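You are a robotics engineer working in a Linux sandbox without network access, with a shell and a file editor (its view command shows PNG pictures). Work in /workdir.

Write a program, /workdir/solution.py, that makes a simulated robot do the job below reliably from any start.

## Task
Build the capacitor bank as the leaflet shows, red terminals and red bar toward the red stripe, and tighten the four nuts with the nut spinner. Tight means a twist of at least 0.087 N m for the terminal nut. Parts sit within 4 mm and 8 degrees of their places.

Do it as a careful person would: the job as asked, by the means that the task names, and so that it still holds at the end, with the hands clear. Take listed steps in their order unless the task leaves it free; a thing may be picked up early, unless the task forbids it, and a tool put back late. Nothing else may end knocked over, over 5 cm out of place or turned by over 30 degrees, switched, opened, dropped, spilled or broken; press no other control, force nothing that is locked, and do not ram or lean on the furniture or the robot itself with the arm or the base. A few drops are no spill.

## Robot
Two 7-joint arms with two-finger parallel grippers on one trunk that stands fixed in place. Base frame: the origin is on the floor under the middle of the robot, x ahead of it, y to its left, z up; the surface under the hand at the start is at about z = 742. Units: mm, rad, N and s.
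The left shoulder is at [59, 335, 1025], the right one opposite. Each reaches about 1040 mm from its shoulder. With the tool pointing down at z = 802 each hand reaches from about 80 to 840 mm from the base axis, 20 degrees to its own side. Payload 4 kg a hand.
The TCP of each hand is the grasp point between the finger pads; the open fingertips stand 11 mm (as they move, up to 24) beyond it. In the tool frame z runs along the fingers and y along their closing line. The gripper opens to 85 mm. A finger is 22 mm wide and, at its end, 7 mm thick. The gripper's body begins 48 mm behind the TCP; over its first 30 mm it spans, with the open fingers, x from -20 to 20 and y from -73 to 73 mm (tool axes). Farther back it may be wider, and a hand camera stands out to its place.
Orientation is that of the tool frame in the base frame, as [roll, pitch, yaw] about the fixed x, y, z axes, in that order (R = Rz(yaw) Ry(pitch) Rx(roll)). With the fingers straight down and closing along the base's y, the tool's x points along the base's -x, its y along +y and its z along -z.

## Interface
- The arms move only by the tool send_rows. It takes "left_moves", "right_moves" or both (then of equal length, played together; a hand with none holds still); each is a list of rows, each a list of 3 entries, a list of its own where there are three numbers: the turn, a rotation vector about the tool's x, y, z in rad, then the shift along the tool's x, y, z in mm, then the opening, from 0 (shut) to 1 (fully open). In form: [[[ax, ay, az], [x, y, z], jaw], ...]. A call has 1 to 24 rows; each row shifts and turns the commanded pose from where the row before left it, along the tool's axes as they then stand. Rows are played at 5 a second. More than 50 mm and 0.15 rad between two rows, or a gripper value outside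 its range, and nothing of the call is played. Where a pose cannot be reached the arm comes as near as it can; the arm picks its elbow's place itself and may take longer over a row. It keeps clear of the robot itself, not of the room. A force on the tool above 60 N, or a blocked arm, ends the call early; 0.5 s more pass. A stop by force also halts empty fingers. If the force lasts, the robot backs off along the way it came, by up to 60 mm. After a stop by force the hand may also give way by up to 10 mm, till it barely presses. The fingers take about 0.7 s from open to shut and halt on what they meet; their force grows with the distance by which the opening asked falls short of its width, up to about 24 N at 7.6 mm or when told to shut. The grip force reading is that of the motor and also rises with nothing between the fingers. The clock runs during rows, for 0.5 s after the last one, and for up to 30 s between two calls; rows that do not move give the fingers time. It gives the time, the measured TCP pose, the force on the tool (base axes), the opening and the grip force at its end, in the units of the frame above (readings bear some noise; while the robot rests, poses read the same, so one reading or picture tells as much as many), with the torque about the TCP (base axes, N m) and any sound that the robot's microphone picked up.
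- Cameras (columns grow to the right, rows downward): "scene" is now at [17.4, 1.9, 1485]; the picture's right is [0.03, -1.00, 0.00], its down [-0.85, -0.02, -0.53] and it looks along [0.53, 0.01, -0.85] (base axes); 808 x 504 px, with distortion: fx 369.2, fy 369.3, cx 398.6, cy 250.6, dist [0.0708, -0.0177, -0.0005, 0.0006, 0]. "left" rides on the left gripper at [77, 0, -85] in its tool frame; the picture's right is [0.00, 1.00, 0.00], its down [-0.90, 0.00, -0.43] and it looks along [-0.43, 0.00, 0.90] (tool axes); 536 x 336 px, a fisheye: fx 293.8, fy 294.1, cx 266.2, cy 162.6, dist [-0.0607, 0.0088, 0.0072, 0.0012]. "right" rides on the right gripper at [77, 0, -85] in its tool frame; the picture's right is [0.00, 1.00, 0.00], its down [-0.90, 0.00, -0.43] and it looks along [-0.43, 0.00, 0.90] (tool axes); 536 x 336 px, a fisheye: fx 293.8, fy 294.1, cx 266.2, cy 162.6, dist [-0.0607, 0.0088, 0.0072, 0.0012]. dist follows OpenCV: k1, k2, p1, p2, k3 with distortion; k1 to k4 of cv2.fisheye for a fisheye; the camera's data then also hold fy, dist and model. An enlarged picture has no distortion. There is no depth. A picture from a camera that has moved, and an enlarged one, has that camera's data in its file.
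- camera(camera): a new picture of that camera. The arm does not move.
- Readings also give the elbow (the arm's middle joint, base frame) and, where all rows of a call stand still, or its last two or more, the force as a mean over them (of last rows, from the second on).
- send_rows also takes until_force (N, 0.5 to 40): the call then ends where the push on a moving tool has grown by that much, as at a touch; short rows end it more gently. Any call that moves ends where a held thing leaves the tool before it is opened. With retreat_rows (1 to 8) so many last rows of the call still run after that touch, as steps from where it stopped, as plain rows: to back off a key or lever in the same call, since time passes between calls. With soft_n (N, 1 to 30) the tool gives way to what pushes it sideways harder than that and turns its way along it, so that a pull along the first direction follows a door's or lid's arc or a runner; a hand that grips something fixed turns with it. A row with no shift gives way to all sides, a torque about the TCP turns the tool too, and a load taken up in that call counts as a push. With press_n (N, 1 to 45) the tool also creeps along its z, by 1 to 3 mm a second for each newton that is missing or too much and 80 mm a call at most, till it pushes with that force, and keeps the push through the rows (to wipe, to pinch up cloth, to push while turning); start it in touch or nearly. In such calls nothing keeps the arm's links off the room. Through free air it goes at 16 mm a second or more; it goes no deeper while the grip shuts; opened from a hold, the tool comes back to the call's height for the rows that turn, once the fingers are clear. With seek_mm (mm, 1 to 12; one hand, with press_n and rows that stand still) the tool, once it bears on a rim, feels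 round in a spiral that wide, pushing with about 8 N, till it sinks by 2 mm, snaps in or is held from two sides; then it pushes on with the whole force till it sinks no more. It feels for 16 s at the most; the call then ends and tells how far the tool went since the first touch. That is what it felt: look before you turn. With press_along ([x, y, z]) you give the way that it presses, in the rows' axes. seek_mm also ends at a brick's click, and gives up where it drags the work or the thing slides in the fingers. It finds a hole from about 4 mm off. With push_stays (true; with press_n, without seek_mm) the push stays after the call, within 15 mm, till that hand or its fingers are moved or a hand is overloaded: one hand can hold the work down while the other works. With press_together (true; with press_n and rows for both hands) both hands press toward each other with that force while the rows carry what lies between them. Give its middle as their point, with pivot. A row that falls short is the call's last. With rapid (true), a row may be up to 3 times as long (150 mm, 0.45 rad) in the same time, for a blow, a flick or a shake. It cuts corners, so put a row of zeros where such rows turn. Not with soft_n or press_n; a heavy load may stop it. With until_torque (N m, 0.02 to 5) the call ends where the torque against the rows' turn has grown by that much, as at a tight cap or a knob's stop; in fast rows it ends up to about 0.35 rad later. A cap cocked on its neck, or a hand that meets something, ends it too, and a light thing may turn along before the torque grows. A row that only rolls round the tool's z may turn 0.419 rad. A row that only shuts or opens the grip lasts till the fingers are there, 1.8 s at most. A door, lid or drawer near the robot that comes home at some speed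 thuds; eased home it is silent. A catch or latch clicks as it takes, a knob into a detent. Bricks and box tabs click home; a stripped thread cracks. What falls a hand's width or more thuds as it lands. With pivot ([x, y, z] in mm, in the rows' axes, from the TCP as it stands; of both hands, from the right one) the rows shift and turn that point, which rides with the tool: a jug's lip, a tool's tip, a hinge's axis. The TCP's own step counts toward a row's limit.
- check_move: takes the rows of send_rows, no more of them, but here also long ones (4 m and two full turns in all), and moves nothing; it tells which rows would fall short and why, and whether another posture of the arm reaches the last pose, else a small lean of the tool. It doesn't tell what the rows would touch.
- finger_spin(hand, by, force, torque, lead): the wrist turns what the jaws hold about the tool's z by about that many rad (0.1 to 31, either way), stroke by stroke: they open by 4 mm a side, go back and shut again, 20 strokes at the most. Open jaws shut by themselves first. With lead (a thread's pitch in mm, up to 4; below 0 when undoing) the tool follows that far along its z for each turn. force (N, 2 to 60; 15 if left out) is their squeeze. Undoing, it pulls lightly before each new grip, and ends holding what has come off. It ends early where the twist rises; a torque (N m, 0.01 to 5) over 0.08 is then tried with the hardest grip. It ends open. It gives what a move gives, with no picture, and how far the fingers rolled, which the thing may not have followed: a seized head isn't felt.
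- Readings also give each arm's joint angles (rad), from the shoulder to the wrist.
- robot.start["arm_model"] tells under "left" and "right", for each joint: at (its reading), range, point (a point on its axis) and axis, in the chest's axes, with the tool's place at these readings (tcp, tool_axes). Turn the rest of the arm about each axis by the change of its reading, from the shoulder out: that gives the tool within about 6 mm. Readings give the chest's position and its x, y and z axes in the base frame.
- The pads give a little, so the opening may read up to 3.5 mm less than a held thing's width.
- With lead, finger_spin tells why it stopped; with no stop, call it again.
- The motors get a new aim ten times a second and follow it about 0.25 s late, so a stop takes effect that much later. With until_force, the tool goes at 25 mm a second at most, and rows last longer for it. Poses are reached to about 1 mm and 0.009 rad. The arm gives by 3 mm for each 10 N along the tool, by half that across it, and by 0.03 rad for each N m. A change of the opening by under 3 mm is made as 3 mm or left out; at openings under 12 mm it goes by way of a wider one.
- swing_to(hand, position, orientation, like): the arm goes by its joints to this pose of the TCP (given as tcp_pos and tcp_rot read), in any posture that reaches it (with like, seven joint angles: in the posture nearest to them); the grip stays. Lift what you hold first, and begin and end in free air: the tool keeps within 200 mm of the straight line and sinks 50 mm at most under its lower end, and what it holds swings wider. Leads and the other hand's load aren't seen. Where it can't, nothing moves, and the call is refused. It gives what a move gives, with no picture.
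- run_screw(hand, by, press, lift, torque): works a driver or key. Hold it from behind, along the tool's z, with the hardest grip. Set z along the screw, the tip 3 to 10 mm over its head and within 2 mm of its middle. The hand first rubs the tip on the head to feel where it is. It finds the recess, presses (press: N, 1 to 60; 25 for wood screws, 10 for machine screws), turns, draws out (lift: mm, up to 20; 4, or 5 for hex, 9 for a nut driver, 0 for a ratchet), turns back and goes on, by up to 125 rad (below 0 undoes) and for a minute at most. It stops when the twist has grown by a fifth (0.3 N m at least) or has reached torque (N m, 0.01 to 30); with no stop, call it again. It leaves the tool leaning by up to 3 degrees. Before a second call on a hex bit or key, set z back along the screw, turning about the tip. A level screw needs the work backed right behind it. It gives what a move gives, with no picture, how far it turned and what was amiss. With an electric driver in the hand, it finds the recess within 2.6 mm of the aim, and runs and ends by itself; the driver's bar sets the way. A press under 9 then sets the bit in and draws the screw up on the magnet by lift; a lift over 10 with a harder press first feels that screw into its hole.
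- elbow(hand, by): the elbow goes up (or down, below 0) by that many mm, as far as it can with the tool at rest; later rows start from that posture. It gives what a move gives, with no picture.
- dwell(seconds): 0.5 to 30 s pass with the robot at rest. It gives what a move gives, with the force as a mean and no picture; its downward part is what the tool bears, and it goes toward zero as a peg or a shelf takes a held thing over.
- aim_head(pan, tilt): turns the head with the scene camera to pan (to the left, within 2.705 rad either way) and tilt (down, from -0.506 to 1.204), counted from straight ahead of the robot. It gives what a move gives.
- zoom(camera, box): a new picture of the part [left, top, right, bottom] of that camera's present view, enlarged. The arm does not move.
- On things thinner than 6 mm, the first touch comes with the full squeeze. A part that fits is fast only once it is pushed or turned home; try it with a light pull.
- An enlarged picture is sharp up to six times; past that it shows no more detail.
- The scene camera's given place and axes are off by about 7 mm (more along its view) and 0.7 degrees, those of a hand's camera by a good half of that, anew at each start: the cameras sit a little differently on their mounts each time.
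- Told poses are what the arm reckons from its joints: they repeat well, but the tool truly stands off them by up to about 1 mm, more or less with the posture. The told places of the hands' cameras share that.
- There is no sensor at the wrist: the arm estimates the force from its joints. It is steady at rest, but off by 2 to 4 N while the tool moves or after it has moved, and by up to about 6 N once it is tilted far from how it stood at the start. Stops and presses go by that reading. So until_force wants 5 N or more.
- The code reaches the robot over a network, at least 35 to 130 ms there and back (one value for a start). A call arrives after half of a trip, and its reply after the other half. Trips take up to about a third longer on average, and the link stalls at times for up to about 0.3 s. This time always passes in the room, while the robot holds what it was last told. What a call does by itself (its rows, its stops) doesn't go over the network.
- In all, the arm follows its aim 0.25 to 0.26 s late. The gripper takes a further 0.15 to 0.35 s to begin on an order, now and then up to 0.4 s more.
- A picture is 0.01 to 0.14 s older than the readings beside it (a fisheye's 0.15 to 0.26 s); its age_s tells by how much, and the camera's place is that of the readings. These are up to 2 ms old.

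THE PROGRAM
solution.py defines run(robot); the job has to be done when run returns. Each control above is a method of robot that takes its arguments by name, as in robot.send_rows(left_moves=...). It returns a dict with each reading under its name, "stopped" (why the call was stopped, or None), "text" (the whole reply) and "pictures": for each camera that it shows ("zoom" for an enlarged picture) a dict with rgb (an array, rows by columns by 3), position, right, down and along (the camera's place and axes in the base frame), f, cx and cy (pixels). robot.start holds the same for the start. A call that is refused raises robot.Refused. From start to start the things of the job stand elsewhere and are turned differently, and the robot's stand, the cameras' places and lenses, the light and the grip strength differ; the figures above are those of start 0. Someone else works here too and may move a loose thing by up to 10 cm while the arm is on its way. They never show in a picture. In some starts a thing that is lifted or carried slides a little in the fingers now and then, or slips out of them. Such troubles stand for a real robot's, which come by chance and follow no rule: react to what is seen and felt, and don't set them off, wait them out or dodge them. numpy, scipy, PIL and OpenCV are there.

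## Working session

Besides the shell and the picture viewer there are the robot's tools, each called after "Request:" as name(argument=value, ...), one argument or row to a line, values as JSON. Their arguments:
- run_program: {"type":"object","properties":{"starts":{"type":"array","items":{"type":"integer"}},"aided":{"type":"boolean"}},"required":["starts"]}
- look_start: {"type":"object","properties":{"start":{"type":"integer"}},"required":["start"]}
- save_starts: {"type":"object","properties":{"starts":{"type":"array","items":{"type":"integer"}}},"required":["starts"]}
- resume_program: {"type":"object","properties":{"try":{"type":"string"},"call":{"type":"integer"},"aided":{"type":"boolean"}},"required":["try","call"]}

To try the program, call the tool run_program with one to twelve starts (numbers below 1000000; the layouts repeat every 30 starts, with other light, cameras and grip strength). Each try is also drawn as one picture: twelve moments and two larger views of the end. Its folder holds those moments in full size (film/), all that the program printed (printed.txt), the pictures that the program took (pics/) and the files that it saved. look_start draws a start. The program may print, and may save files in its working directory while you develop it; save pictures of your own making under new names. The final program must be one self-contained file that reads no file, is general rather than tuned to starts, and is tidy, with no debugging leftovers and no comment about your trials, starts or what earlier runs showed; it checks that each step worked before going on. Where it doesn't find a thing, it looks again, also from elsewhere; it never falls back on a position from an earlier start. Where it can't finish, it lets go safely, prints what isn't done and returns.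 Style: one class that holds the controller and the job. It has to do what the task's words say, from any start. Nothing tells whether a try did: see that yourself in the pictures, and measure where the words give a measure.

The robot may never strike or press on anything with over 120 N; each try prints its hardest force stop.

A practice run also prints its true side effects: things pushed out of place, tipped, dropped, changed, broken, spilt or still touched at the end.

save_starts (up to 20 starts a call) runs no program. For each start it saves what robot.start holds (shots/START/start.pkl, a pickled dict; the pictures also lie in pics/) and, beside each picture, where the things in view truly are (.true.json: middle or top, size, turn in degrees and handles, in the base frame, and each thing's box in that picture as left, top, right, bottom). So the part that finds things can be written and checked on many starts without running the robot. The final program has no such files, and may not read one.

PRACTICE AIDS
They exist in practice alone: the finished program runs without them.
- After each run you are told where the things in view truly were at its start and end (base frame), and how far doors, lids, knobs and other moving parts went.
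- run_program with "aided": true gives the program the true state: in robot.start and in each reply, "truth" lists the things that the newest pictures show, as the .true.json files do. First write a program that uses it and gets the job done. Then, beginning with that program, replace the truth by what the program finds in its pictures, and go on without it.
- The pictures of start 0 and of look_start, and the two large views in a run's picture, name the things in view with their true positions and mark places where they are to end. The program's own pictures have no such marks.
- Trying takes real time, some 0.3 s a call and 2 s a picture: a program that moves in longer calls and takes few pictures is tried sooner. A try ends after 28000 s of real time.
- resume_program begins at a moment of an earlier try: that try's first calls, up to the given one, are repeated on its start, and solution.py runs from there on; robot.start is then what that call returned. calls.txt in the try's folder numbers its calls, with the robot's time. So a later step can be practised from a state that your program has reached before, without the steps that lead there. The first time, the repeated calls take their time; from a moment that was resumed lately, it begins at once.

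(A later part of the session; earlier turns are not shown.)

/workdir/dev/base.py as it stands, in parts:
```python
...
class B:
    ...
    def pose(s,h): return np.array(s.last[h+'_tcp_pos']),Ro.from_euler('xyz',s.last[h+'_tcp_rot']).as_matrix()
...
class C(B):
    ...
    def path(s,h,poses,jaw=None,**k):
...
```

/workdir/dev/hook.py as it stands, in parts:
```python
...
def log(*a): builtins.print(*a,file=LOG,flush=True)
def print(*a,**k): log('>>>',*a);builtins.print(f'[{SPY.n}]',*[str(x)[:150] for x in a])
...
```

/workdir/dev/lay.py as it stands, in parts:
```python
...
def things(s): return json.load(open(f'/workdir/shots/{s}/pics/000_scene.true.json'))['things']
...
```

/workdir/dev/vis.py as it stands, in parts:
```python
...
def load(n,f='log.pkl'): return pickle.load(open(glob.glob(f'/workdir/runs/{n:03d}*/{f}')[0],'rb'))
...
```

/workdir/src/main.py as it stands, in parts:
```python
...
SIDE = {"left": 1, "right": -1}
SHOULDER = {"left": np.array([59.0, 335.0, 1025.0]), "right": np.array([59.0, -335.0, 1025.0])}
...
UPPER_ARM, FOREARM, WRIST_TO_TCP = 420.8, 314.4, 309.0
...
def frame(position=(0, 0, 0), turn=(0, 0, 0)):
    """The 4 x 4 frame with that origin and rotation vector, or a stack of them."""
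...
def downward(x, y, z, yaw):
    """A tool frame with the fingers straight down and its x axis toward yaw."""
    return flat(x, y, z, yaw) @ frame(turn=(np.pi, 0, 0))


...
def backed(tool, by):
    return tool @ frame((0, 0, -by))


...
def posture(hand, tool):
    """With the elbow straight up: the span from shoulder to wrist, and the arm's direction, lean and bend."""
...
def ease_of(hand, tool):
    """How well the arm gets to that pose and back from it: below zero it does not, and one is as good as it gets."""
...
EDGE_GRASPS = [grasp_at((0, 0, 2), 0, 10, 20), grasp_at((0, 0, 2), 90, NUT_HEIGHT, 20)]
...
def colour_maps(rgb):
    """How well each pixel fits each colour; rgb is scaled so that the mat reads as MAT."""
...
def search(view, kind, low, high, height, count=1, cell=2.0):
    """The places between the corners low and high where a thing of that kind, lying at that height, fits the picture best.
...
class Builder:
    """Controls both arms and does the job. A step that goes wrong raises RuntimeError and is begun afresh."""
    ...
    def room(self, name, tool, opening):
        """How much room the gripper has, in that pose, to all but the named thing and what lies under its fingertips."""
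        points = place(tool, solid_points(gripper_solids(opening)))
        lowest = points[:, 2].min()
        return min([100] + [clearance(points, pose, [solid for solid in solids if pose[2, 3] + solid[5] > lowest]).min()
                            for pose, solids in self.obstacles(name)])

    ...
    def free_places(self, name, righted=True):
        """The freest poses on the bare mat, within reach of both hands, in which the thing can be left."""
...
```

```bash
cd /workdir; cat > dev/e4.py <<'EOF'
import glob,re,sys
rows=[]
for f in sorted(glob.glob(f'/workdir/runs/{sys.argv[1]}_*/log.txt')):
    L=open(f).read().split('\n')
    for i,l in enumerate(L):
        if 'points' in l and l.startswith(('left','right')) and i+2<len(L):
            h=l.split()[0];sg=1 if h=='left' else -1
            ys=lambda s:[sg*int(m[1]) for m in re.findall(r'\((-?\d+) (-?\d+) (-?\d+)\)',s)]
            a,b=ys(L[i+1]),ys(L[i+2])
            rows.append((h,int(re.search(r'points (-?\d+)',l)[1]),l.replace(' from bearing',''),a,L[i+1].count('UP'),'ERR'*('ERR' in L[i+1]+L[i+2]),'ABORT'*('ABORT' in L[i+1]),b))
for r in sorted(rows,key=lambda r:r[:2]):
    if max(r[3]+r[7])>380 or r[5]: print(*r[2:])
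print(len(rows))
EOF
python3 dev/e4.py 031; grep -h "leant" runs/031*/log.txt | cut -c1-200; tail -n 3 runs/031_start330/film/../printed.txt | cut -c1-300; python3 -c "
import pickle
d=pickle.load(open('shots/0/start.pkl','rb'));print({k:v for k,v in d.items() if 'left' in k})"
```

```text
left 570 150 yaw 90 tilt 62 points -70 guard 0 wrist [ 570.  423. 1045.] [250, 298, 347, 403, 465, 490] 0   [490, 375, 271, 249]
left 570 150 yaw 90 tilt 62 points -70 guard 430 wrist [ 570.  423. 1045.] [249, 295, 349, 404, 464, 399, 422] 1   [422, 326, 232, 213]
left 570 0 yaw 90 tilt 50 points -56 guard 0 wrist [ 570.  237. 1099.] [168, 222, 279, 349, 384] 0   [384, 250, 167]
left 570 0 yaw 90 tilt 50 points -56 guard 0 wrist [ 570.  237. 1099.] [169, 222, 280, 347, 384] 0   [384, 251, 167]
right 450 -150 yaw 270 tilt 50 points 64 guard 0 wrist [ 450. -387. 1099.] [265, 300, 357, 415, 450] 0   [450, 333, 276]
right 450 -150 yaw 270 tilt 50 points 64 guard 430 wrist [ 450. -387. 1099.] [269, 305, 352, 423, 456, 384] 1   [384, 286, 236]
73
[3] EXC RuntimeError('the left hand did not arrive (out of reach)')
{'left_tcp_pos': [477.9, 258.9, 1083.3], 'left_tcp_rot': [-3.142, 0.0, -3.14], 'left_force': [0.0, 0.0, 0.0], 'left_wrist_torque': [0.0, 0.0, 0.0], 'left_width': 85.2, 'left_grasp_force': 0.1, 'left_joint angles': [-0.227, 0.319, -0.559, 1.407, 0.168, 1.463, 2.813], 'left_elbow': [183.9, 365.0, 1425.2]}
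```

```bash
cd /workdir; cat > dev/e5.py <<'EOF'
import sys,pickle,glob
sys.path[:0]=['/workdir/src','/workdir/dev']
from main import *
np.set_printoptions(precision=1,suppress=True)
def fat(v):
    v=dict(v);v['rgb']=v['rgb'].astype(np.float32);v['maps']=colour_maps(v['rgb']);v['smooth']=cv2.GaussianBlur(v['rgb'],(0,0),.8);return v
for run,n,name,end in(('030_start305',403,'nut 2',-1),('030_start309',423,'nut 2',-1),('030_start308',522,'nut 3',1)):
    b=Builder.__new__(Builder);b.__dict__.update(pickle.load(open(f'/workdir/runs/{run}/state{n}.pkl','rb')));b.overview=fat(b.overview)
    b.fallen.add(name);b.things.pop(name,None)
    held=inv(EDGE_GRASPS[0].frame);hand='left'
    ease=lambda pose:min(ease_of(hand,pose@inv(held)),b.room(name,pose@inv(held),24)/15)
    pl=[p for p in b.free_places(name) if ease(p)>0]
    print(run,len(pl))
    for p in sorted(pl,key=lambda p:-ease(p))[:6]:
        T=p@inv(held);print('  ',round(ease(p),2),T[:3,3],T[:3,2]*100,'wrist',backed(T,309)[:3,3],np.degrees(posture(hand,T)[1:]))
EOF
python3 dev/e5.py; ls runs/030_start308/film
```

```text
030_start305 36
   1 [510.   48.4 775.4] [ -0.  -76.6 -64.3] wrist [510.  285.1 974. ] [ -6.3  54.7 104.8]
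   1 [497.   13.  775.4] [ 54.2 -54.2 -64.3] wrist [329.6 180.4 974. ] [-29.7  51.3 131.7]
   1 [510.   78.4 775.4] [ -0.  -76.6 -64.3] wrist [510.  315.1 974. ] [ -2.5  54.5 105.2]
   1 [523.   73.  775.4] [-54.2 -54.2 -64.3] wrist [690.4 240.4 974. ] [-8.5 69.5 59.5]
   1 [523.   43.  775.4] [-54.2 -54.2 -64.3] wrist [690.4 210.4 974. ] [-11.2  70.2  57.8]
   1 [510.   18.4 775.4] [ -0.  -76.6 -64.3] wrist [510.  255.1 974. ] [-10.   54.9 103.9]
030_start309 39
   1 [480.  138.4 775.4] [ -0.  -76.6 -64.3] wrist [480.  375.1 974. ] [  5.4  53.3 110.9]
   1 [491.6  90.  775.4] [ 76.6  -0.  -64.3] wrist [254.9  90.  974. ] [-51.4  51.3 131.4]
   1 [480.  168.4 775.4] [ -0.  -76.6 -64.3] wrist [480.  405.1 974. ] [  9.5  53.4 110.2]
   1 [493.  163.  775.4] [-54.2 -54.2 -64.3] wrist [660.4 330.4 974. ] [-0.4 65.4 70.5]
   1 [467.  137.  775.4] [ 54.2  54.2 -64.3] wrist [299.6 -30.4 974. ] [-56.6  53.9 108. ]
   1 [493.  133.  775.4] [-54.2 -54.2 -64.3] wrist [660.4 300.4 974. ] [-3.3 65.5 70.2]
030_start308 35
   1 [360.  168.4 775.4] [ -0.  -76.6 -64.3] wrist [360.  405.1 974. ] [ 13.1  51.3 132.2]
   1 [493.   73.  775.4] [-54.2 -54.2 -64.3] wrist [660.4 240.4 974. ] [-8.9 66.2 68.4]
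   1 [ 403.  -107.   775.4] [-54.2 -54.2 -64.3] wrist [570.4  60.4 974. ] [-28.2  63.4  76.1]
   1 [480.   78.4 775.4] [ -0.  -76.6 -64.3] wrist [480.  315.1 974. ] [ -2.7  53.2 111.2]
   1 [373.  163.  775.4] [-54.2 -54.2 -64.3] wrist [540.4 330.4 974. ] [-0.6 56.1 99. ]
   1 [ 433.  -107.   775.4] [-54.2 -54.2 -64.3] wrist [600.4  60.4 974. ] [-26.9  66.   68.9]
00_0s.png
01_48s.png
02_93s.png
03_120s.png
04_157s.png
05_227s.png
06_289s.png
07_400s.png
08_498s.png
09_615s.png
10_842s.png
11_908s.png
```

View /workdir/runs/030_start309/film/11_722s.png

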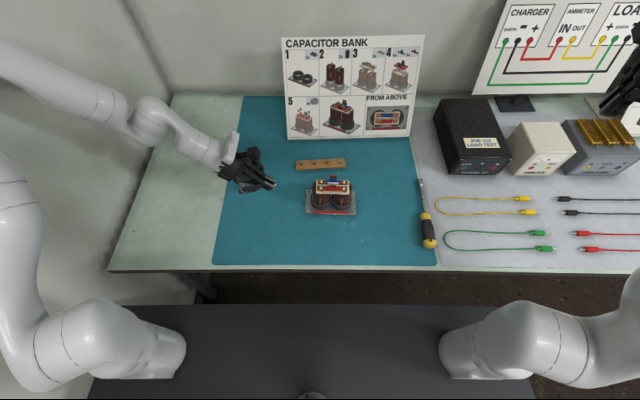

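```bash
cd /workdir; cat > dev/e6.py <<'EOF'
import glob,re,sys
sys.path[:0]=['/workdir/src','/workdir/dev']
from main import *
X=[];Y=[]
for f in sorted(glob.glob(f'/workdir/runs/031_*/log.txt')):
    L=open(f).read().split('\n')
    for i,l in enumerate(L):
        if 'points' in l and l.startswith(('left','right')) and i+2<len(L) and 'guard 0' in l:
            w=l.split();h=w[0];G=downward(float(w[1]),float(w[2]),900,np.radians(float(w[4])))@frame(turn=(0,-np.radians(float(w[6])),0))
            e=[tuple(map(int,m)) for m in re.findall(r'\((-?\d+) (-?\d+) (-?\d+)\)',L[i+1])]
            span,d,lean,bend=posture(h,G);up=SHOULDER[h][1]+UPPER_ARM*np.sin(lean)*np.sin(d)
            lat=G[:3,2]@(-np.sin(d),np.cos(d),0)
            X.append((SIDE[h]*lat,SIDE[h]*G[1,2],SIDE[h]*up,SIDE[h]*(e[-1][1]-up),SIDE[h]*e[-1][1],span,max(SIDE[h]*q[1] for q in e)))
for x in sorted(X)[::2]: print(np.round(x,2).tolist())
EOF
python3 dev/e6.py; for s in 300 304; do echo == $s; grep -v "fit \|candidates\|check_hold\|sees\|truth\|plan " runs/030_start$s/log.txt | sed -n '/PROVOKE/,$p' | grep -v "approach left .* 8.00 2 -> -\?0\.\|survey" | cut -c1-210 | head -48; done
```

```text
[-0.87, -0.88, 390.0, 100.0, 490.0, 518.88, 490.0]
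[-0.83, -0.88, 222.76, 155.24, 378.0, 542.87, 378.0]
[-0.76, -0.77, 366.27, 83.73, 450.0, 401.22, 450.0]
[-0.75, -0.77, 278.6, 105.4, 384.0, 525.55, 384.0]
[-0.75, -0.54, 170.12, 59.88, 230.0, 529.45, 230.0]
[-0.7, -0.77, 210.73, 101.27, 312.0, 560.53, 312.0]
[-0.7, -0.77, 210.73, 109.27, 320.0, 560.53, 320.0]
[-0.7, -0.54, 237.27, 43.73, 281.0, 475.07, 281.0]
[-0.67, -0.77, 206.63, 145.37, 352.0, 453.82, 352.0]
[-0.61, -0.62, 340.19, 16.81, 357.0, 464.42, 357.0]
[-0.51, -0.0, 79.04, 18.96, 98.0, 685.72, 134.0]
[-0.46, -0.0, 138.37, 23.63, 162.0, 639.05, 216.0]
[-0.42, -0.0, 145.84, 21.16, 167.0, 612.71, 214.0]
[-0.28, 0.0, 223.13, 10.87, 234.0, 574.79, 297.0]
[-0.26, -0.0, 229.35, 5.65, 235.0, 545.36, 298.0]
[-0.05, 0.54, 52.43, -0.43, 52.0, 670.8, 215.0]
[-0.05, 0.54, 52.43, 2.57, 55.0, 670.8, 217.0]
[-0.05, 0.54, 52.43, 2.57, 55.0, 670.8, 216.0]
[0.09, 0.62, 109.25, -0.25, 109.0, 598.71, 299.0]
[0.09, 0.62, 109.25, -1.25, 108.0, 598.71, 299.0]
[0.33, 0.77, 12.94, -6.94, 6.0, 636.95, 217.0]
[0.43, 0.77, 13.2, -10.2, 3.0, 696.53, 194.0]
[0.45, 0.88, 50.97, -4.97, 46.0, 532.4, 301.0]
[0.52, 0.77, 95.77, -18.77, 77.0, 579.77, 272.0]
[0.57, 0.88, 61.99, -19.99, 42.0, 602.41, 273.0]
[0.59, 0.77, 97.79, -25.79, 72.0, 666.62, 254.0]
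[0.66, -0.0, 74.61, -60.61, 14.0, 536.36, 103.0]
[0.7, -0.0, 128.73, -14.73, 114.0, 376.1, 192.0]
[0.73, -0.0, 70.77, -40.77, 30.0, 486.06, 119.0]
[0.75, 0.54, 51.34, -35.34, 16.0, 613.09, 177.0]
[0.77, 0.54, 131.16, -58.16, 73.0, 497.66, 259.0]
[0.78, 0.62, -40.14, -15.86, -56.0, 677.82, 118.0]
[0.8, 0.62, 13.88, -23.88, -10.0, 564.21, 194.0]
[0.84, 0.62, 77.09, -35.09, 42.0, 427.16, 268.0]
[0.85, -0.0, 38.47, -25.47, 13.0, 470.52, 121.0]
[0.86, 0.62, 22.24, -40.24, -18.0, 616.67, 178.0]
== 300
[268] PROVOKE ('nut 1', 14, 7, 26.5)
[271 t428 r710] grip left 20 -> 20.20 F [0.0, -0.6, -0.4] w 20.2
>>> Trouble: the nut 1 has slipped out of the left hand
[274 t437 r720] clear_hands -> None
[278 t443 r728] sight left plate [459.16  43.93 741.63] -> True
[286 t454 r743] confirm left nut 1 (427.7 47.3 840.6 | 0.0 0.0 -26.9) -> False
[292 t469 r761] sight right spinner [ 474.  -216.   755.3] -> True
[298 t481 r776] sight left nut 1 [444.84  43.78 741.63] -> False
[302 t489 r787] finds_on_bank nut 1 -> True
[302 t489 r787] find_nut nut 1 -> None
[302] TAKE_OFF_BAR nut 1 [-13.65  -7.12  93.  ] plate(458,44,756|-27,0) nut(443,44,837|3,0)
      miss (-0.2 0.7 0.0 | -0.2 0.1 -0.0) in plate [ 13.91 -21.44 105.27] None
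      miss (0.1 -0.1 -0.2 | -0.2 0.1 -0.0) in plate [ 14.28 -22.6  105.47] None
      miss (0.3 -0.2 0.2 | 0.2 -0.1 -0.0) in plate [ 14.36 -22.34  94.07] None
      miss (-0.4 -0.2 -0.1 | 0.2 -0.1 -0.0) in plate [ -4.87 -22.22  94.37] None
[328 t518 r834] approach left (429.4 46.6 861.0 | 180.0 0.0 -27.2) 8.00 4.00 -> 1.10 F [-0.1, 0.2, 4.9] w 15.8
      miss (0.6 -1.0 -1.1 | 0.1 0.0 -0.0) in plate [-27.2   -9.95  96.47] None
[334 t523 r848] grip left 0 -> 5.80 F [-0.9, 1.9, 15.5] w 5.8
>>> Trouble: the fingers did not get hold of the nut 1
[335 t524 r852] grip left 15.80 -> 15.80 F [0.0, -1.3, 0.0] w 15.8
[338 t534 r861] clear_hands -> None
[342 t539 r866] sight left plate [459.18  43.82 741.63] -> True
[350 t551 r881] confirm left nut 1 (427.3 47.0 840.6 | 0.0 0.0 -26.9) -> False
[356 t565 r897] sight right spinner [ 471.26 -222.28  754.98] -> True
[362 t576 r912] sight left nut 1 [435.64  43.41 834.63] -> False
[366 t583 r922] finds_on_bank nut 1 -> True
[366 t583 r922] find_nut nut 1 -> None
[366] TAKE_OFF_BAR nut 1 [-21.75  -7.14  93.  ] plate(458,44,756|-27,0) nut(435,47,837|11,0)
      miss (-0.1 -0.1 -0.8 | -0.3 0.1 -0.0) in plate [ 13.99 -19.59 106.07] None
      miss (0.3 -0.1 0.1 | 0.2 -0.2 -0.0) in plate [ 14.17 -21.36 105.17] None
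      miss (-0.0 0.2 -0.6 | 0.2 -0.2 0.0) in plate [ 13.86 -21.63  94.87] None
      miss (1.2 0.2 -0.1 | 0.1 0.3 0.0) in plate [ -3.19 -21.68  94.37] None
[390 t610 r972] approach left (428.9 46.3 861.0 | 180.0 0.0 -26.8) 8.00 4.00 -> 1.30 F [0.2, 0.6, 3.9] w 15.8
      miss (0.4 -0.8 -1.3 | -0.2 -0.0 -0.0) in plate [-27.56 -10.21  96.67] None
[396 t616 r985] grip left 0 -> 5.80 F [0.6, 0.6, 14.2] w 5.8
>>> Trouble: the fingers did not get hold of the nut 1
[397 t618 r989] grip left 15.80 -> 15.80 F [0.7, -1.6, 0.2] w 15.8
[400 t627 r999] clear_hands -> None
[404 t634 r1010] sight left plate [458.86  43.48 741.63] -> True
[412 t646 r1027] confirm left nut 1 (427.2 47.1 840.6 | 0.0 0.0 -26.8) -> False
[418 t660 r1045] sight right spinner [ 471.22 -222.2   754.98] -> True
[424 t670 r1060] sight left nut 1 [435.17  43.19 834.63] -> False
[428 t678 r1071] finds_on_bank nut 1 -> True
[428 t678 r1071] find_nut nut 1 -> None
[428] TAKE_OFF_BAR nut 1 [-22.01  -9.95  93.  ] plate(458,43,756|-27,0) nut(434,44,837|11,0)
      miss (-0.1 0.4 0.0 | -0.0 -0.1 0.3) in plate [ 12.25 -20.34 105.27] None
      miss (-0.3 -0.4 0.0 | 0.1 0.3 -0.1) in plate [ 12.2  -21.41 105.27] None
      miss (0.3 0.6 -0.2 | -0.1 -0.2 -0.0) in plate [ 12.62 -22.51  94.47] None
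== 304
[320] PROVOKE ('nut 1', 18, 9, 26.5)
[323 t547 r843] grip left 20 -> 19.90 F [0.4, 1.2, -0.8] w 19.9
>>> Trouble: the nut 1 has slipped out of the left hand
[326 t552 r848] clear_hands -> None
[330 t556 r856] sight left plate [445.58 252.   742.68] -> True
[338 t570 r873] confirm left nut 1 (447.2 283.7 841.7 | 0.0 0.0 -110.4) -> False
[344 t583 r890] sight right spinner [ 398.  -268.   755.3] -> True
[350 t592 r903] sight left nut 1 [444.19 271.26 742.68] -> False
[354 t600 r913] finds_on_bank nut 1 -> True
[354 t600 r913] find_nut nut 1 -> None
[354] TAKE_OFF_BAR nut 1 [-17.24  -6.79  93.  ] plate(446,252,756|-111,0) nut(446,270,837|36,0) nut(485,5,760|-91,0) nut(484,-37,760|-91,0) nut(483,-79,760|-91,0)
      miss (-0.3 -0.5 0.4 | -0.1 0.0 0.2) in plate [ 13.24 -18.55 104.92] None
      miss (0.5 -0.1 -0.8 | -0.0 -0.0 0.2) in plate [ 13.99 -20.81 106.12] None
[366 t620 r940] approach left (421.4 246.6 861.0 | -180.0 0.0 -110.5) 8.00 2 -> 5.44 F [1.0, 0.4, 0.3] w 16.0
      miss (0.0 -0.4 -5.4 | 0.3 -0.1 -0.2) in plate [ 13.52 -20.39  99.72] stopped in row 6 (left hand): the force on the tool changed by as much as was asked; the commanded pose now lies on the row's line, as 
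>>> Trouble: the finger did not get behind the nut 1
[371 t636 r959] clear_hands -> None
[375 t640 r968] sight left plate [445.77 251.94 742.68] -> True
[383 t654 r987] confirm left nut 1 (447.1 284.0 841.7 | 0.0 0.0 -110.5) -> False
[389 t667 r1003] sight right spinner [ 401.27 -258.42  755.3 ] -> True
[395 t676 r1016] sight left nut 1 [445.42 270.47 835.68] -> False
[399 t684 r1028] finds_on_bank nut 1 -> True
[399 t684 r1028] find_nut nut 1 -> None
[399] TAKE_OFF_BAR nut 1 [-17.44  -6.89  93.  ] plate(446,252,756|-111,0) nut(446,270,837|36,0) nut(485,5,760|-91,0) nut(484,-37,760|-91,0) nut(483,-79,760|-91,0)
      miss (-0.2 0.1 -0.6 | 0.1 0.0 -0.0) in plate [ 13.63 -18.94 105.92] None
      miss (0.2 -1.1 0.4 | 0.2 0.0 -0.0) in plate [ 14.01 -19.61 104.92] None
      miss (-0.2 1.3 0.5 | -0.3 0.1 -0.1) in plate [ 13.64 -22.19  93.82] None
      miss (0.5 0.0 -0.0 | 0.0 -0.5 -0.1) in plate [ -4.37 -20.8   94.32] None
[422 t717 r1088] approach left (446.4 281.9 862.1 | -180.0 0.0 -110.5) 8.00 4.00 -> -0.26 F [1.6, 1.6, -1.0] w 16.0
      miss (0.1 0.0 0.3 | -0.1 0.3 0.1) in plate [-27.99  -9.82  95.12] None
[426 t721 r1101] grip left 0 -> 5.50 F [-1.0, 2.3, 4.8] w 5.5
   [427] send_rows {} => ['stopped in row 4 (left hand): the held thing left the tool'] start_nut/fetch/take_off_bar/take_off_bar/pick/move
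[428 t724 r1109] grip left 14.80 -> 14.80 F [0.1, 1.6, 1.4] w 14.8
>>> Trouble: the nut 1 has slipped out of the left hand
[431 t738 r1125] clear_hands -> None
[435 t742 r1135] sight left plate [445.74 252.04 742.68] -> True
[443 t757 r1154] confirm left nut 1 (447.1 283.7 841.7 | 0.0 0.0 -110.4) -> False
[449 t770 r1170] sight right spinner [ 401.25 -258.42  755.3 ] -> True
[459 t787 r1190] examine left nut 1 [504.24 212.41 742.68] -> False
[463 t790 r1194] examine left nut 1 [504.24 215.41 742.68] -> False
[467 t793 r1200] examine left nut 1 [509.24 262.41 742.68] -> False
[471 t796 r1204] examine left nut 1 [526.24 201.41 742.68] -> False
[471 t796 r1204] sight left nut 1 [446.24 281.41 742.68] -> False
[475 t800 r1210] finds_on_bank nut 1 -> True
[475 t800 r1210] find_nut nut 1 -> None
[475] TAKE_OFF_BAR nut 1 [ -5.16 -12.81  93.  ] plate(446,252,756|-111,0) nut(474,250,847|10,29) nut(485,5,760|-91,0) nut(484,-37,760|-91,0) nut(483,-79,760|-91,0)
>>> Trouble: the barrier or the red bar is not seen in its place
=== MARK start_nut ('nut 1',) False call 506 t 838.6 r 1270
```

```bash
cd /workdir; for s in 310 311 307 301; do echo == $s; grep -v "fit \|candidates\|check_hold\|sees\|truth\|plan \|sight\|confirm\|find_nut\|clear_hands ->" runs/030_start$s/log.txt | tac | sed '/PROVOKE/q' | tac | grep -v "approach left .* 8.00 2 -> -\?0\.\|survey" | cut -c1-200 | head -24; done; echo; tail -n 12 runs/030_start300/log.txt | grep -v truth | cut -c1-200; grep -h "grip .* 0 -> [345]\.[0-9]" runs/02*/log.txt | awk '{print $8}' | sort | uniq -c
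```

```text
== 310
[356] PROVOKE ('nut 3', 18, 7, 26.5)
[359 t621 r1022] grip left 20.00 -> 19.90 F [-0.2, -0.8, 0.9] w 19.9
>>> Trouble: the nut 3 has slipped out of the left hand
[390 t685 r1108] finds_on_bank nut 3 -> True
[390] TAKE_OFF_BAR nut 3 [16.84 -7.83 93.  ] plate(440,-57,756|91,0) nut(447,-39,838|-1,5) nut(451,-88,842|0,0)
[400 t704 r1137] approach left (459.8 -71.1 870.3 | 180.0 0.0 90.1) 8.00 2 -> -1.08 F [-1.7, -1.3, 1.6] w 16.1
      miss (0.6 0.1 1.1 | 0.2 0.1 -0.1) in plate [-14.13 -19.87 104.2 ] None
      miss (-0.7 0.5 -0.7 | -0.4 0.1 -0.1) in plate [-15.46 -22.4  106.  ] None
      miss (0.2 0.3 0.1 | 0.1 0.0 0.0) in plate [-14.61 -22.01  94.2 ] None
      miss (0.1 0.5 -0.0 | 0.2 0.0 0.0) in plate [  3.79 -22.38  94.3 ] None
[413 t720 r1176] approach left (451.0 -29.1 860.4 | 180.0 0.0 90.1) 8.00 4.00 -> -0.27 F [-0.5, -0.7, 3.5] w 16.1
      miss (0.0 0.2 0.3 | -0.0 0.0 0.0) in plate [ 27.31 -11.75  95.1 ] None
[417 t724 r1190] grip left 0 -> 10.00 F [-0.8, -0.8, 1.9] w 10.0
[418 t726 r1195] pick nut 3 <left (7.0 0.0 26.4 | 180.0 0.0 0.0) -> (451.0 -29.1 860.4 | 180.0 0.0 90.1)> -> None
   [423] send_rows {} => ['heard: thud, thud', 'stopped in row 7 (left hand): the held thing left the tool'] start_nut/fetch/take_off_bar/take_off_bar/lay_aside/put_down/travel
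   [424] send_rows {} => ['heard: thud, thud'] start_nut/fetch/take_off_bar/take_off_bar/lay_aside/put_down/travel/release/grip
[424 t738 r1222] grip left 20.00 -> 19.90 F [-0.6, -0.6, 1.0] w 19.9
>>> Trouble: the nut 3 has slipped out of the left hand
[447 t783 r1281] finds_on_bank nut 3 -> False
[460 t799 r1305] approach left (550.6 17.0 782.1 | 180.0 0.0 -0.8) -> -0.29 F [-0.9, -1.1, 1.6] w 16.8
[462 t802 r1308] grip left 0 -> 10.00 F [-0.7, -1.7, 2.8] w 10.0
[465 t804 r1314] pick nut 3 <left (-0.0 1.7 25.1 | 180.0 0.0 90.0) -> (451.9 -26.9 867.1 | 180.0 0.0 0.7)> -> None
[479 t824 r1360] approach left (450.6 -24.1 862.2 | 180.0 0.0 90.7) 5 -> 3.54 F [0.5, 0.0, 0.6] w 10.0
[482 t834 r1393] grip left 15.00 -> 15.10 F [-0.3, -1.7, 0.6] w 15.1
== 311
[328] PROVOKE ('nut 4', 7, 8, 26.5)
[331 t531 r875] grip left 19.90 -> 20.00 F [-1.2, 0.5, 0.1] w 20.0
>>> Trouble: the nut 4 has slipped out of the left hand
[350 t561 r915] finds_on_bank nut 4 -> True
[350] TAKE_OFF_BAR nut 4 [-4.21  8.89 93.  ] plate(476,-17,756|-94,0) nut(484,-49,842|-4,0) nut(484,-13,837|-4,0) nut(577,-71,760|-90,0) nut(577,-113,760|-90,0)
      miss (0.2 -0.3 0.7 | 0.1 0.2 0.2) in plate [ 13.22  19.84 104.59] None
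      miss (0.5 -0.0 -0.7 | -0.3 -0.1 -0.2) in plate [ 13.1   22.2  105.99] None
      miss (-0.4 -0.2 -0.2 | 0.1 -0.1 -0.2) in plate [14.02 21.79 94.49] None
      miss (-0.3 -0.5 0.3 | -0.3 -0.2 0.2) in plate [-4.58 21.71 93.99] None
[377 t596 r975] approach left (488.1 10.4 861.4 | 180.0 0.0 85.9) 8.00 4.00 -> -0.38 F [-0.6, -0.3, 2.3] w 16.0
      miss (0.2 0.2 0.4 | 0.2 -0.2 0.3) in plate [-28.58  11.32  94.99] None
[383 t601 r988] grip left 0 -> 9.90 F [-0.9, -0.2, 1.4] w 9.9
[384 t603 r990] pick nut 4 <left (7.0 0.0 26.4 | 180.0 0.0 0.0) -> (488.1 10.4 861.4 | 180.0 0.0 85.9)> -> None
[386 t608 r999] grip left 19.90 -> 20.00 F [-0.7, -1.2, 0.5] w 20.0
>>> Trouble: the nut 4 has slipped out of the left hand
[402 t636 r1040] finds_on_bank nut 4 -> False
[417 t652 r1067] approach left (578.2 -71.8 783.1 | 180.0 0.0 0.0) -> -0.79 F [0.3, 0.3, 2.2] w 16.8
[421 t656 r1073] grip left 0 -> 9.90 F [-0.5, -0.4, 1.0] w 9.9
[424 t658 r1079] pick nut 4 <left (-0.0 1.7 25.1 | 180.0 0.0 90.0) -> (489.9 11.4 868.1 | 180.0 0.0 -4.1)> -> None
[438 t675 r1122] approach left (488.5 13.0 862.6 | 180.0 0.0 85.8) 5 -> 3.46 F [0.5, -0.6, 1.5] w 9.9
[441 t684 r1148] grip left 14.90 -> 15.20 F [-0.3, -0.6, 0.6] w 15.2
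[446 t690 r1158] approach left (488.5 13.0 865.4 | 180.0 0.0 85.8) 6 -> -0.10 F [-0.7, 0.4, 1.7] w 15.2
[447 t691 r1162] grip left 0 -> 9.90 F [-0.3, 1.1, 1.8] w 9.9
[449 t698 r1184] grip left 15 -> 15.20 F [0.2, -1.9, 1.0] w 15.2
== 307
[386] PROVOKE ('nut 4', 14, 10, 26.5)
[389 t692 r1224] grip left 20.00 -> 20.10 F [-1.7, 1.9, 0.1] w 20.1
>>> Trouble: the nut 4 has slipped out of the left hand
[420 t753 r1305] finds_on_bank nut 4 -> True
[420] TAKE_OFF_BAR nut 4 [-18.16   7.04  93.  ] plate(369,132,756|-5,0) nut(578,41,760|-65,0) nut(596,3,760|-65,0) nut(352,141,837|-42,180) nut(400,141,842|86,0)
      miss (-0.2 0.8 0.4 | -0.1 0.2 -0.1) in plate [ 13.06  19.34 104.89] None
      miss (0.2 0.2 0.7 | -0.0 0.1 0.3) in plate [ 13.42  21.9  104.59] None
[433 t769 r1335] approach left (385.6 153.2 857.9 | 180.0 0.0 -4.4) 8.00 2 -> 10.11 F [-1.7, 0.6, 0.1] w 16.0
      miss (0.1 0.4 -10.1 | -0.1 0.1 0.3) in plate [ 13.23  21.66 104.39] stopped in row 4 (left hand): the force on the tool changed by as much as was asked; the commanded pose now lies on the row's 
>>> Trouble: the finger did not get behind the nut 4
[464 t827 r1406] finds_on_bank nut 4 -> True
[464] TAKE_OFF_BAR nut 4 [-17.65   7.49  93.  ] plate(369,132,756|-5,0) nut(578,41,760|-65,0) nut(596,3,760|-65,0) nut(352,141,837|-42,180) nut(401,141,842|86,0)
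      miss (-0.3 0.1 0.4 | -0.2 0.0 0.0) in plate [ 12.35  19.91 104.89] None
      miss (-0.5 -0.7 0.3 | -0.2 0.0 0.0) in plate [ 12.11  22.6  104.99] None
[477 t844 r1425] approach left (385.3 153.2 857.9 | 180.0 0.0 -4.5) 8.00 2 -> 3.11 F [-1.6, 3.9, 1.5] w 16.0
      miss (0.3 -0.5 -3.1 | 0.3 -0.1 0.0) in plate [12.88 22.59 97.39] stopped in row 6 (left hand): the force on the tool changed by as much as was asked; the commanded pose now lies on the row's lin
>>> Trouble: the finger did not get behind the nut 4
[510 t905 r1509] finds_on_bank nut 4 -> True
[510] TAKE_OFF_BAR nut 4 [-18.15   7.36  93.  ] plate(369,132,756|-5,0) nut(578,41,760|-65,0) nut(596,3,760|-65,0) nut(352,141,837|-42,180) nut(401,141,842|85,0)
      miss (-0.5 -0.5 0.5 | -0.3 -0.3 -0.2) in plate [ 12.14  20.17 104.79] None
      miss (0.2 0.9 -0.0 | 0.2 0.1 0.3) in plate [ 12.96  20.95 105.29] None
[523 t924 r1540] approach left (385.3 153.0 857.9 | 180.0 0.0 -4.6) 8.00 2 -> 2.91 F [-0.5, 1.4, 0.5] w 16.0
      miss (0.2 -0.5 -2.9 | 0.2 0.1 -0.2) in plate [13.03 22.37 97.19] stopped in row 6 (left hand): the force on the tool changed by as much as was asked; the commanded pose now lies on the row's lin
>>> Trouble: the finger did not get behind the nut 4
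== 301
[388] PROVOKE ('nut 4', 7, 11, 26.5)
[391 t589 r1006] grip left 19.90 -> 20.00 F [1.3, -1.2, -0.6] w 20.0
>>> Trouble: the nut 4 has slipped out of the left hand
[410 t620 r1048] finds_on_bank nut 4 -> True
[410] TAKE_OFF_BAR nut 4 [-7.29  9.02 93.  ] plate(405,76,756|-100,0) nut(406,54,838|-63,175) nut(409,43,842|-11,0) nut(414,82,837|156,180) nut(565,-60,760|-84,0)
[420 t640 r1075] approach left (421.5 60.4 870.7 | 180.0 0.0 79.3) 8.00 2 -> -1.28 F [0.5, -1.9, 1.8] w 16.1
      miss (0.0 0.2 1.3 | -0.0 -0.3 -0.3) in plate [ 12.31  19.61 104.  ] None
      miss (-0.5 -0.1 -0.2 | 0.1 -0.3 0.2) in plate [ 12.84  21.08 105.5 ] None
[422 t643 r1082] approach left (423.3 60.1 859.7 | 180.0 0.0 79.3) 8.00 2 -> 4.52 F [0.9, 0.3, 2.8] w 16.1
      miss (-0.2 0.5 -4.5 | -0.1 0.1 -0.0) in plate [12.35 21.81 98.8 ] stopped in row 6 (left hand): the force on the tool changed by as much as was asked; the commanded pose now lies on the row's li
>>> Trouble: the finger did not get behind the nut 4
[443 t676 r1139] finds_on_bank nut 4 -> True
[443] TAKE_OFF_BAR nut 4 [-6.95  8.83 93.  ] plate(405,76,756|-100,0) nut(406,54,838|-62,175) nut(409,43,842|-11,0) nut(414,81,837|156,180) nut(565,-60,760|-84,0)
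      miss (-0.2 0.2 0.7 | -0.2 0.1 -0.1) in plate [ 12.16  19.61 104.6 ] None
      miss (-0.0 -0.9 -0.5 | -0.3 -0.4 -0.1) in plate [ 12.14  20.43 105.8 ] None
[458 t699 r1179] approach left (423.3 60.1 859.7 | 180.0 0.0 79.3) 8.00 2 -> 4.62 F [1.3, -1.3, 3.1] w 16.1
      miss (0.3 0.6 -4.6 | -0.0 0.1 -0.1) in plate [11.63 21.88 98.9 ] stopped in row 6 (left hand): the force on the tool changed by as much as was asked; the commanded pose now lies on the row's lin
>>> Trouble: the finger did not get behind the nut 4
[479 t732 r1235] finds_on_bank nut 4 -> True
[479] TAKE_OFF_BAR nut 4 [-7.19  8.74 93.  ] plate(405,76,756|-100,0) nut(406,54,838|-62,175) nut(409,43,842|-11,0) nut(415,81,837|156,180) nut(565,-60,760|-84,0)
      miss (0.1 -0.2 -0.8 | -0.2 0.1 -0.1) in plate [ 11.92  19.25 106.1 ] None
      miss (-0.3 0.8 -0.5 | 0.2 0.0 -0.1) in plate [ 12.45  22.01 105.8 ] None
[491 t753 r1263] approach left (423.4 60.0 859.7 | 180.0 0.0 79.2) 8.00 2 -> 3.82 F [0.2, 0.0, 8.3] w 16.1
      miss (-0.5 0.5 -3.8 | 0.2 -0.2 -0.1) in plate [12.67 21.73 98.1 ] None

[451 t704 r1120] approach left (427.3 46.8 861.0 | 180.0 0.0 -25.7) 8.00 4.00 -> 1.60 F [0.5, -1.2, 0.5] w 15.8
      miss (0.6 0.4 -1.6 | 0.2 0.0 0.1) in plate [-29.19 -11.49  96.97] None
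[455 t707 r1131] grip left 0 -> 10.10 F [0.1, -0.7, -0.6] w 10.1
[456 t708 r1134] check_hold left -> (0.0 -0.0 26.0 | -180.0 0.0 0.0)
[456 t708 r1134] pick nut 1 <left (-7.0 0.0 26.4 | 180.0 0.0 0.0) -> (427.3 46.8 861.0 | 180.0 0.0 -25.7)> -> None
[460 t718 r1155] survey nut 1 holder -> None plate(458,43|-26) holder(580,70|-89) leaflet(706,112|-88) spinner(474,-216|8) 
   [462] swing_to {} => ['heard: thud', 'stopped (left hand): the held thing left the tool'] start_nut/fetch/take_off_bar/take_off_bar/lay_aside/put_down/travel/swing
[463 t730 r1179] grip left 20 -> 20.20 F [-0.7, -2.1, -0.5] w 20.2
>>> Trouble: the nut 1 has slipped out of the left hand
=== MARK start_nut ('nut 1',) False call 464 t 731.5 r 1180
>>> nut 1 False
      3 3.00
      3 3.40
     18 3.50
     42 3.60
     14 3.70
      3 4.70
      3 4.80
      1 5.30
      1 5.60
```

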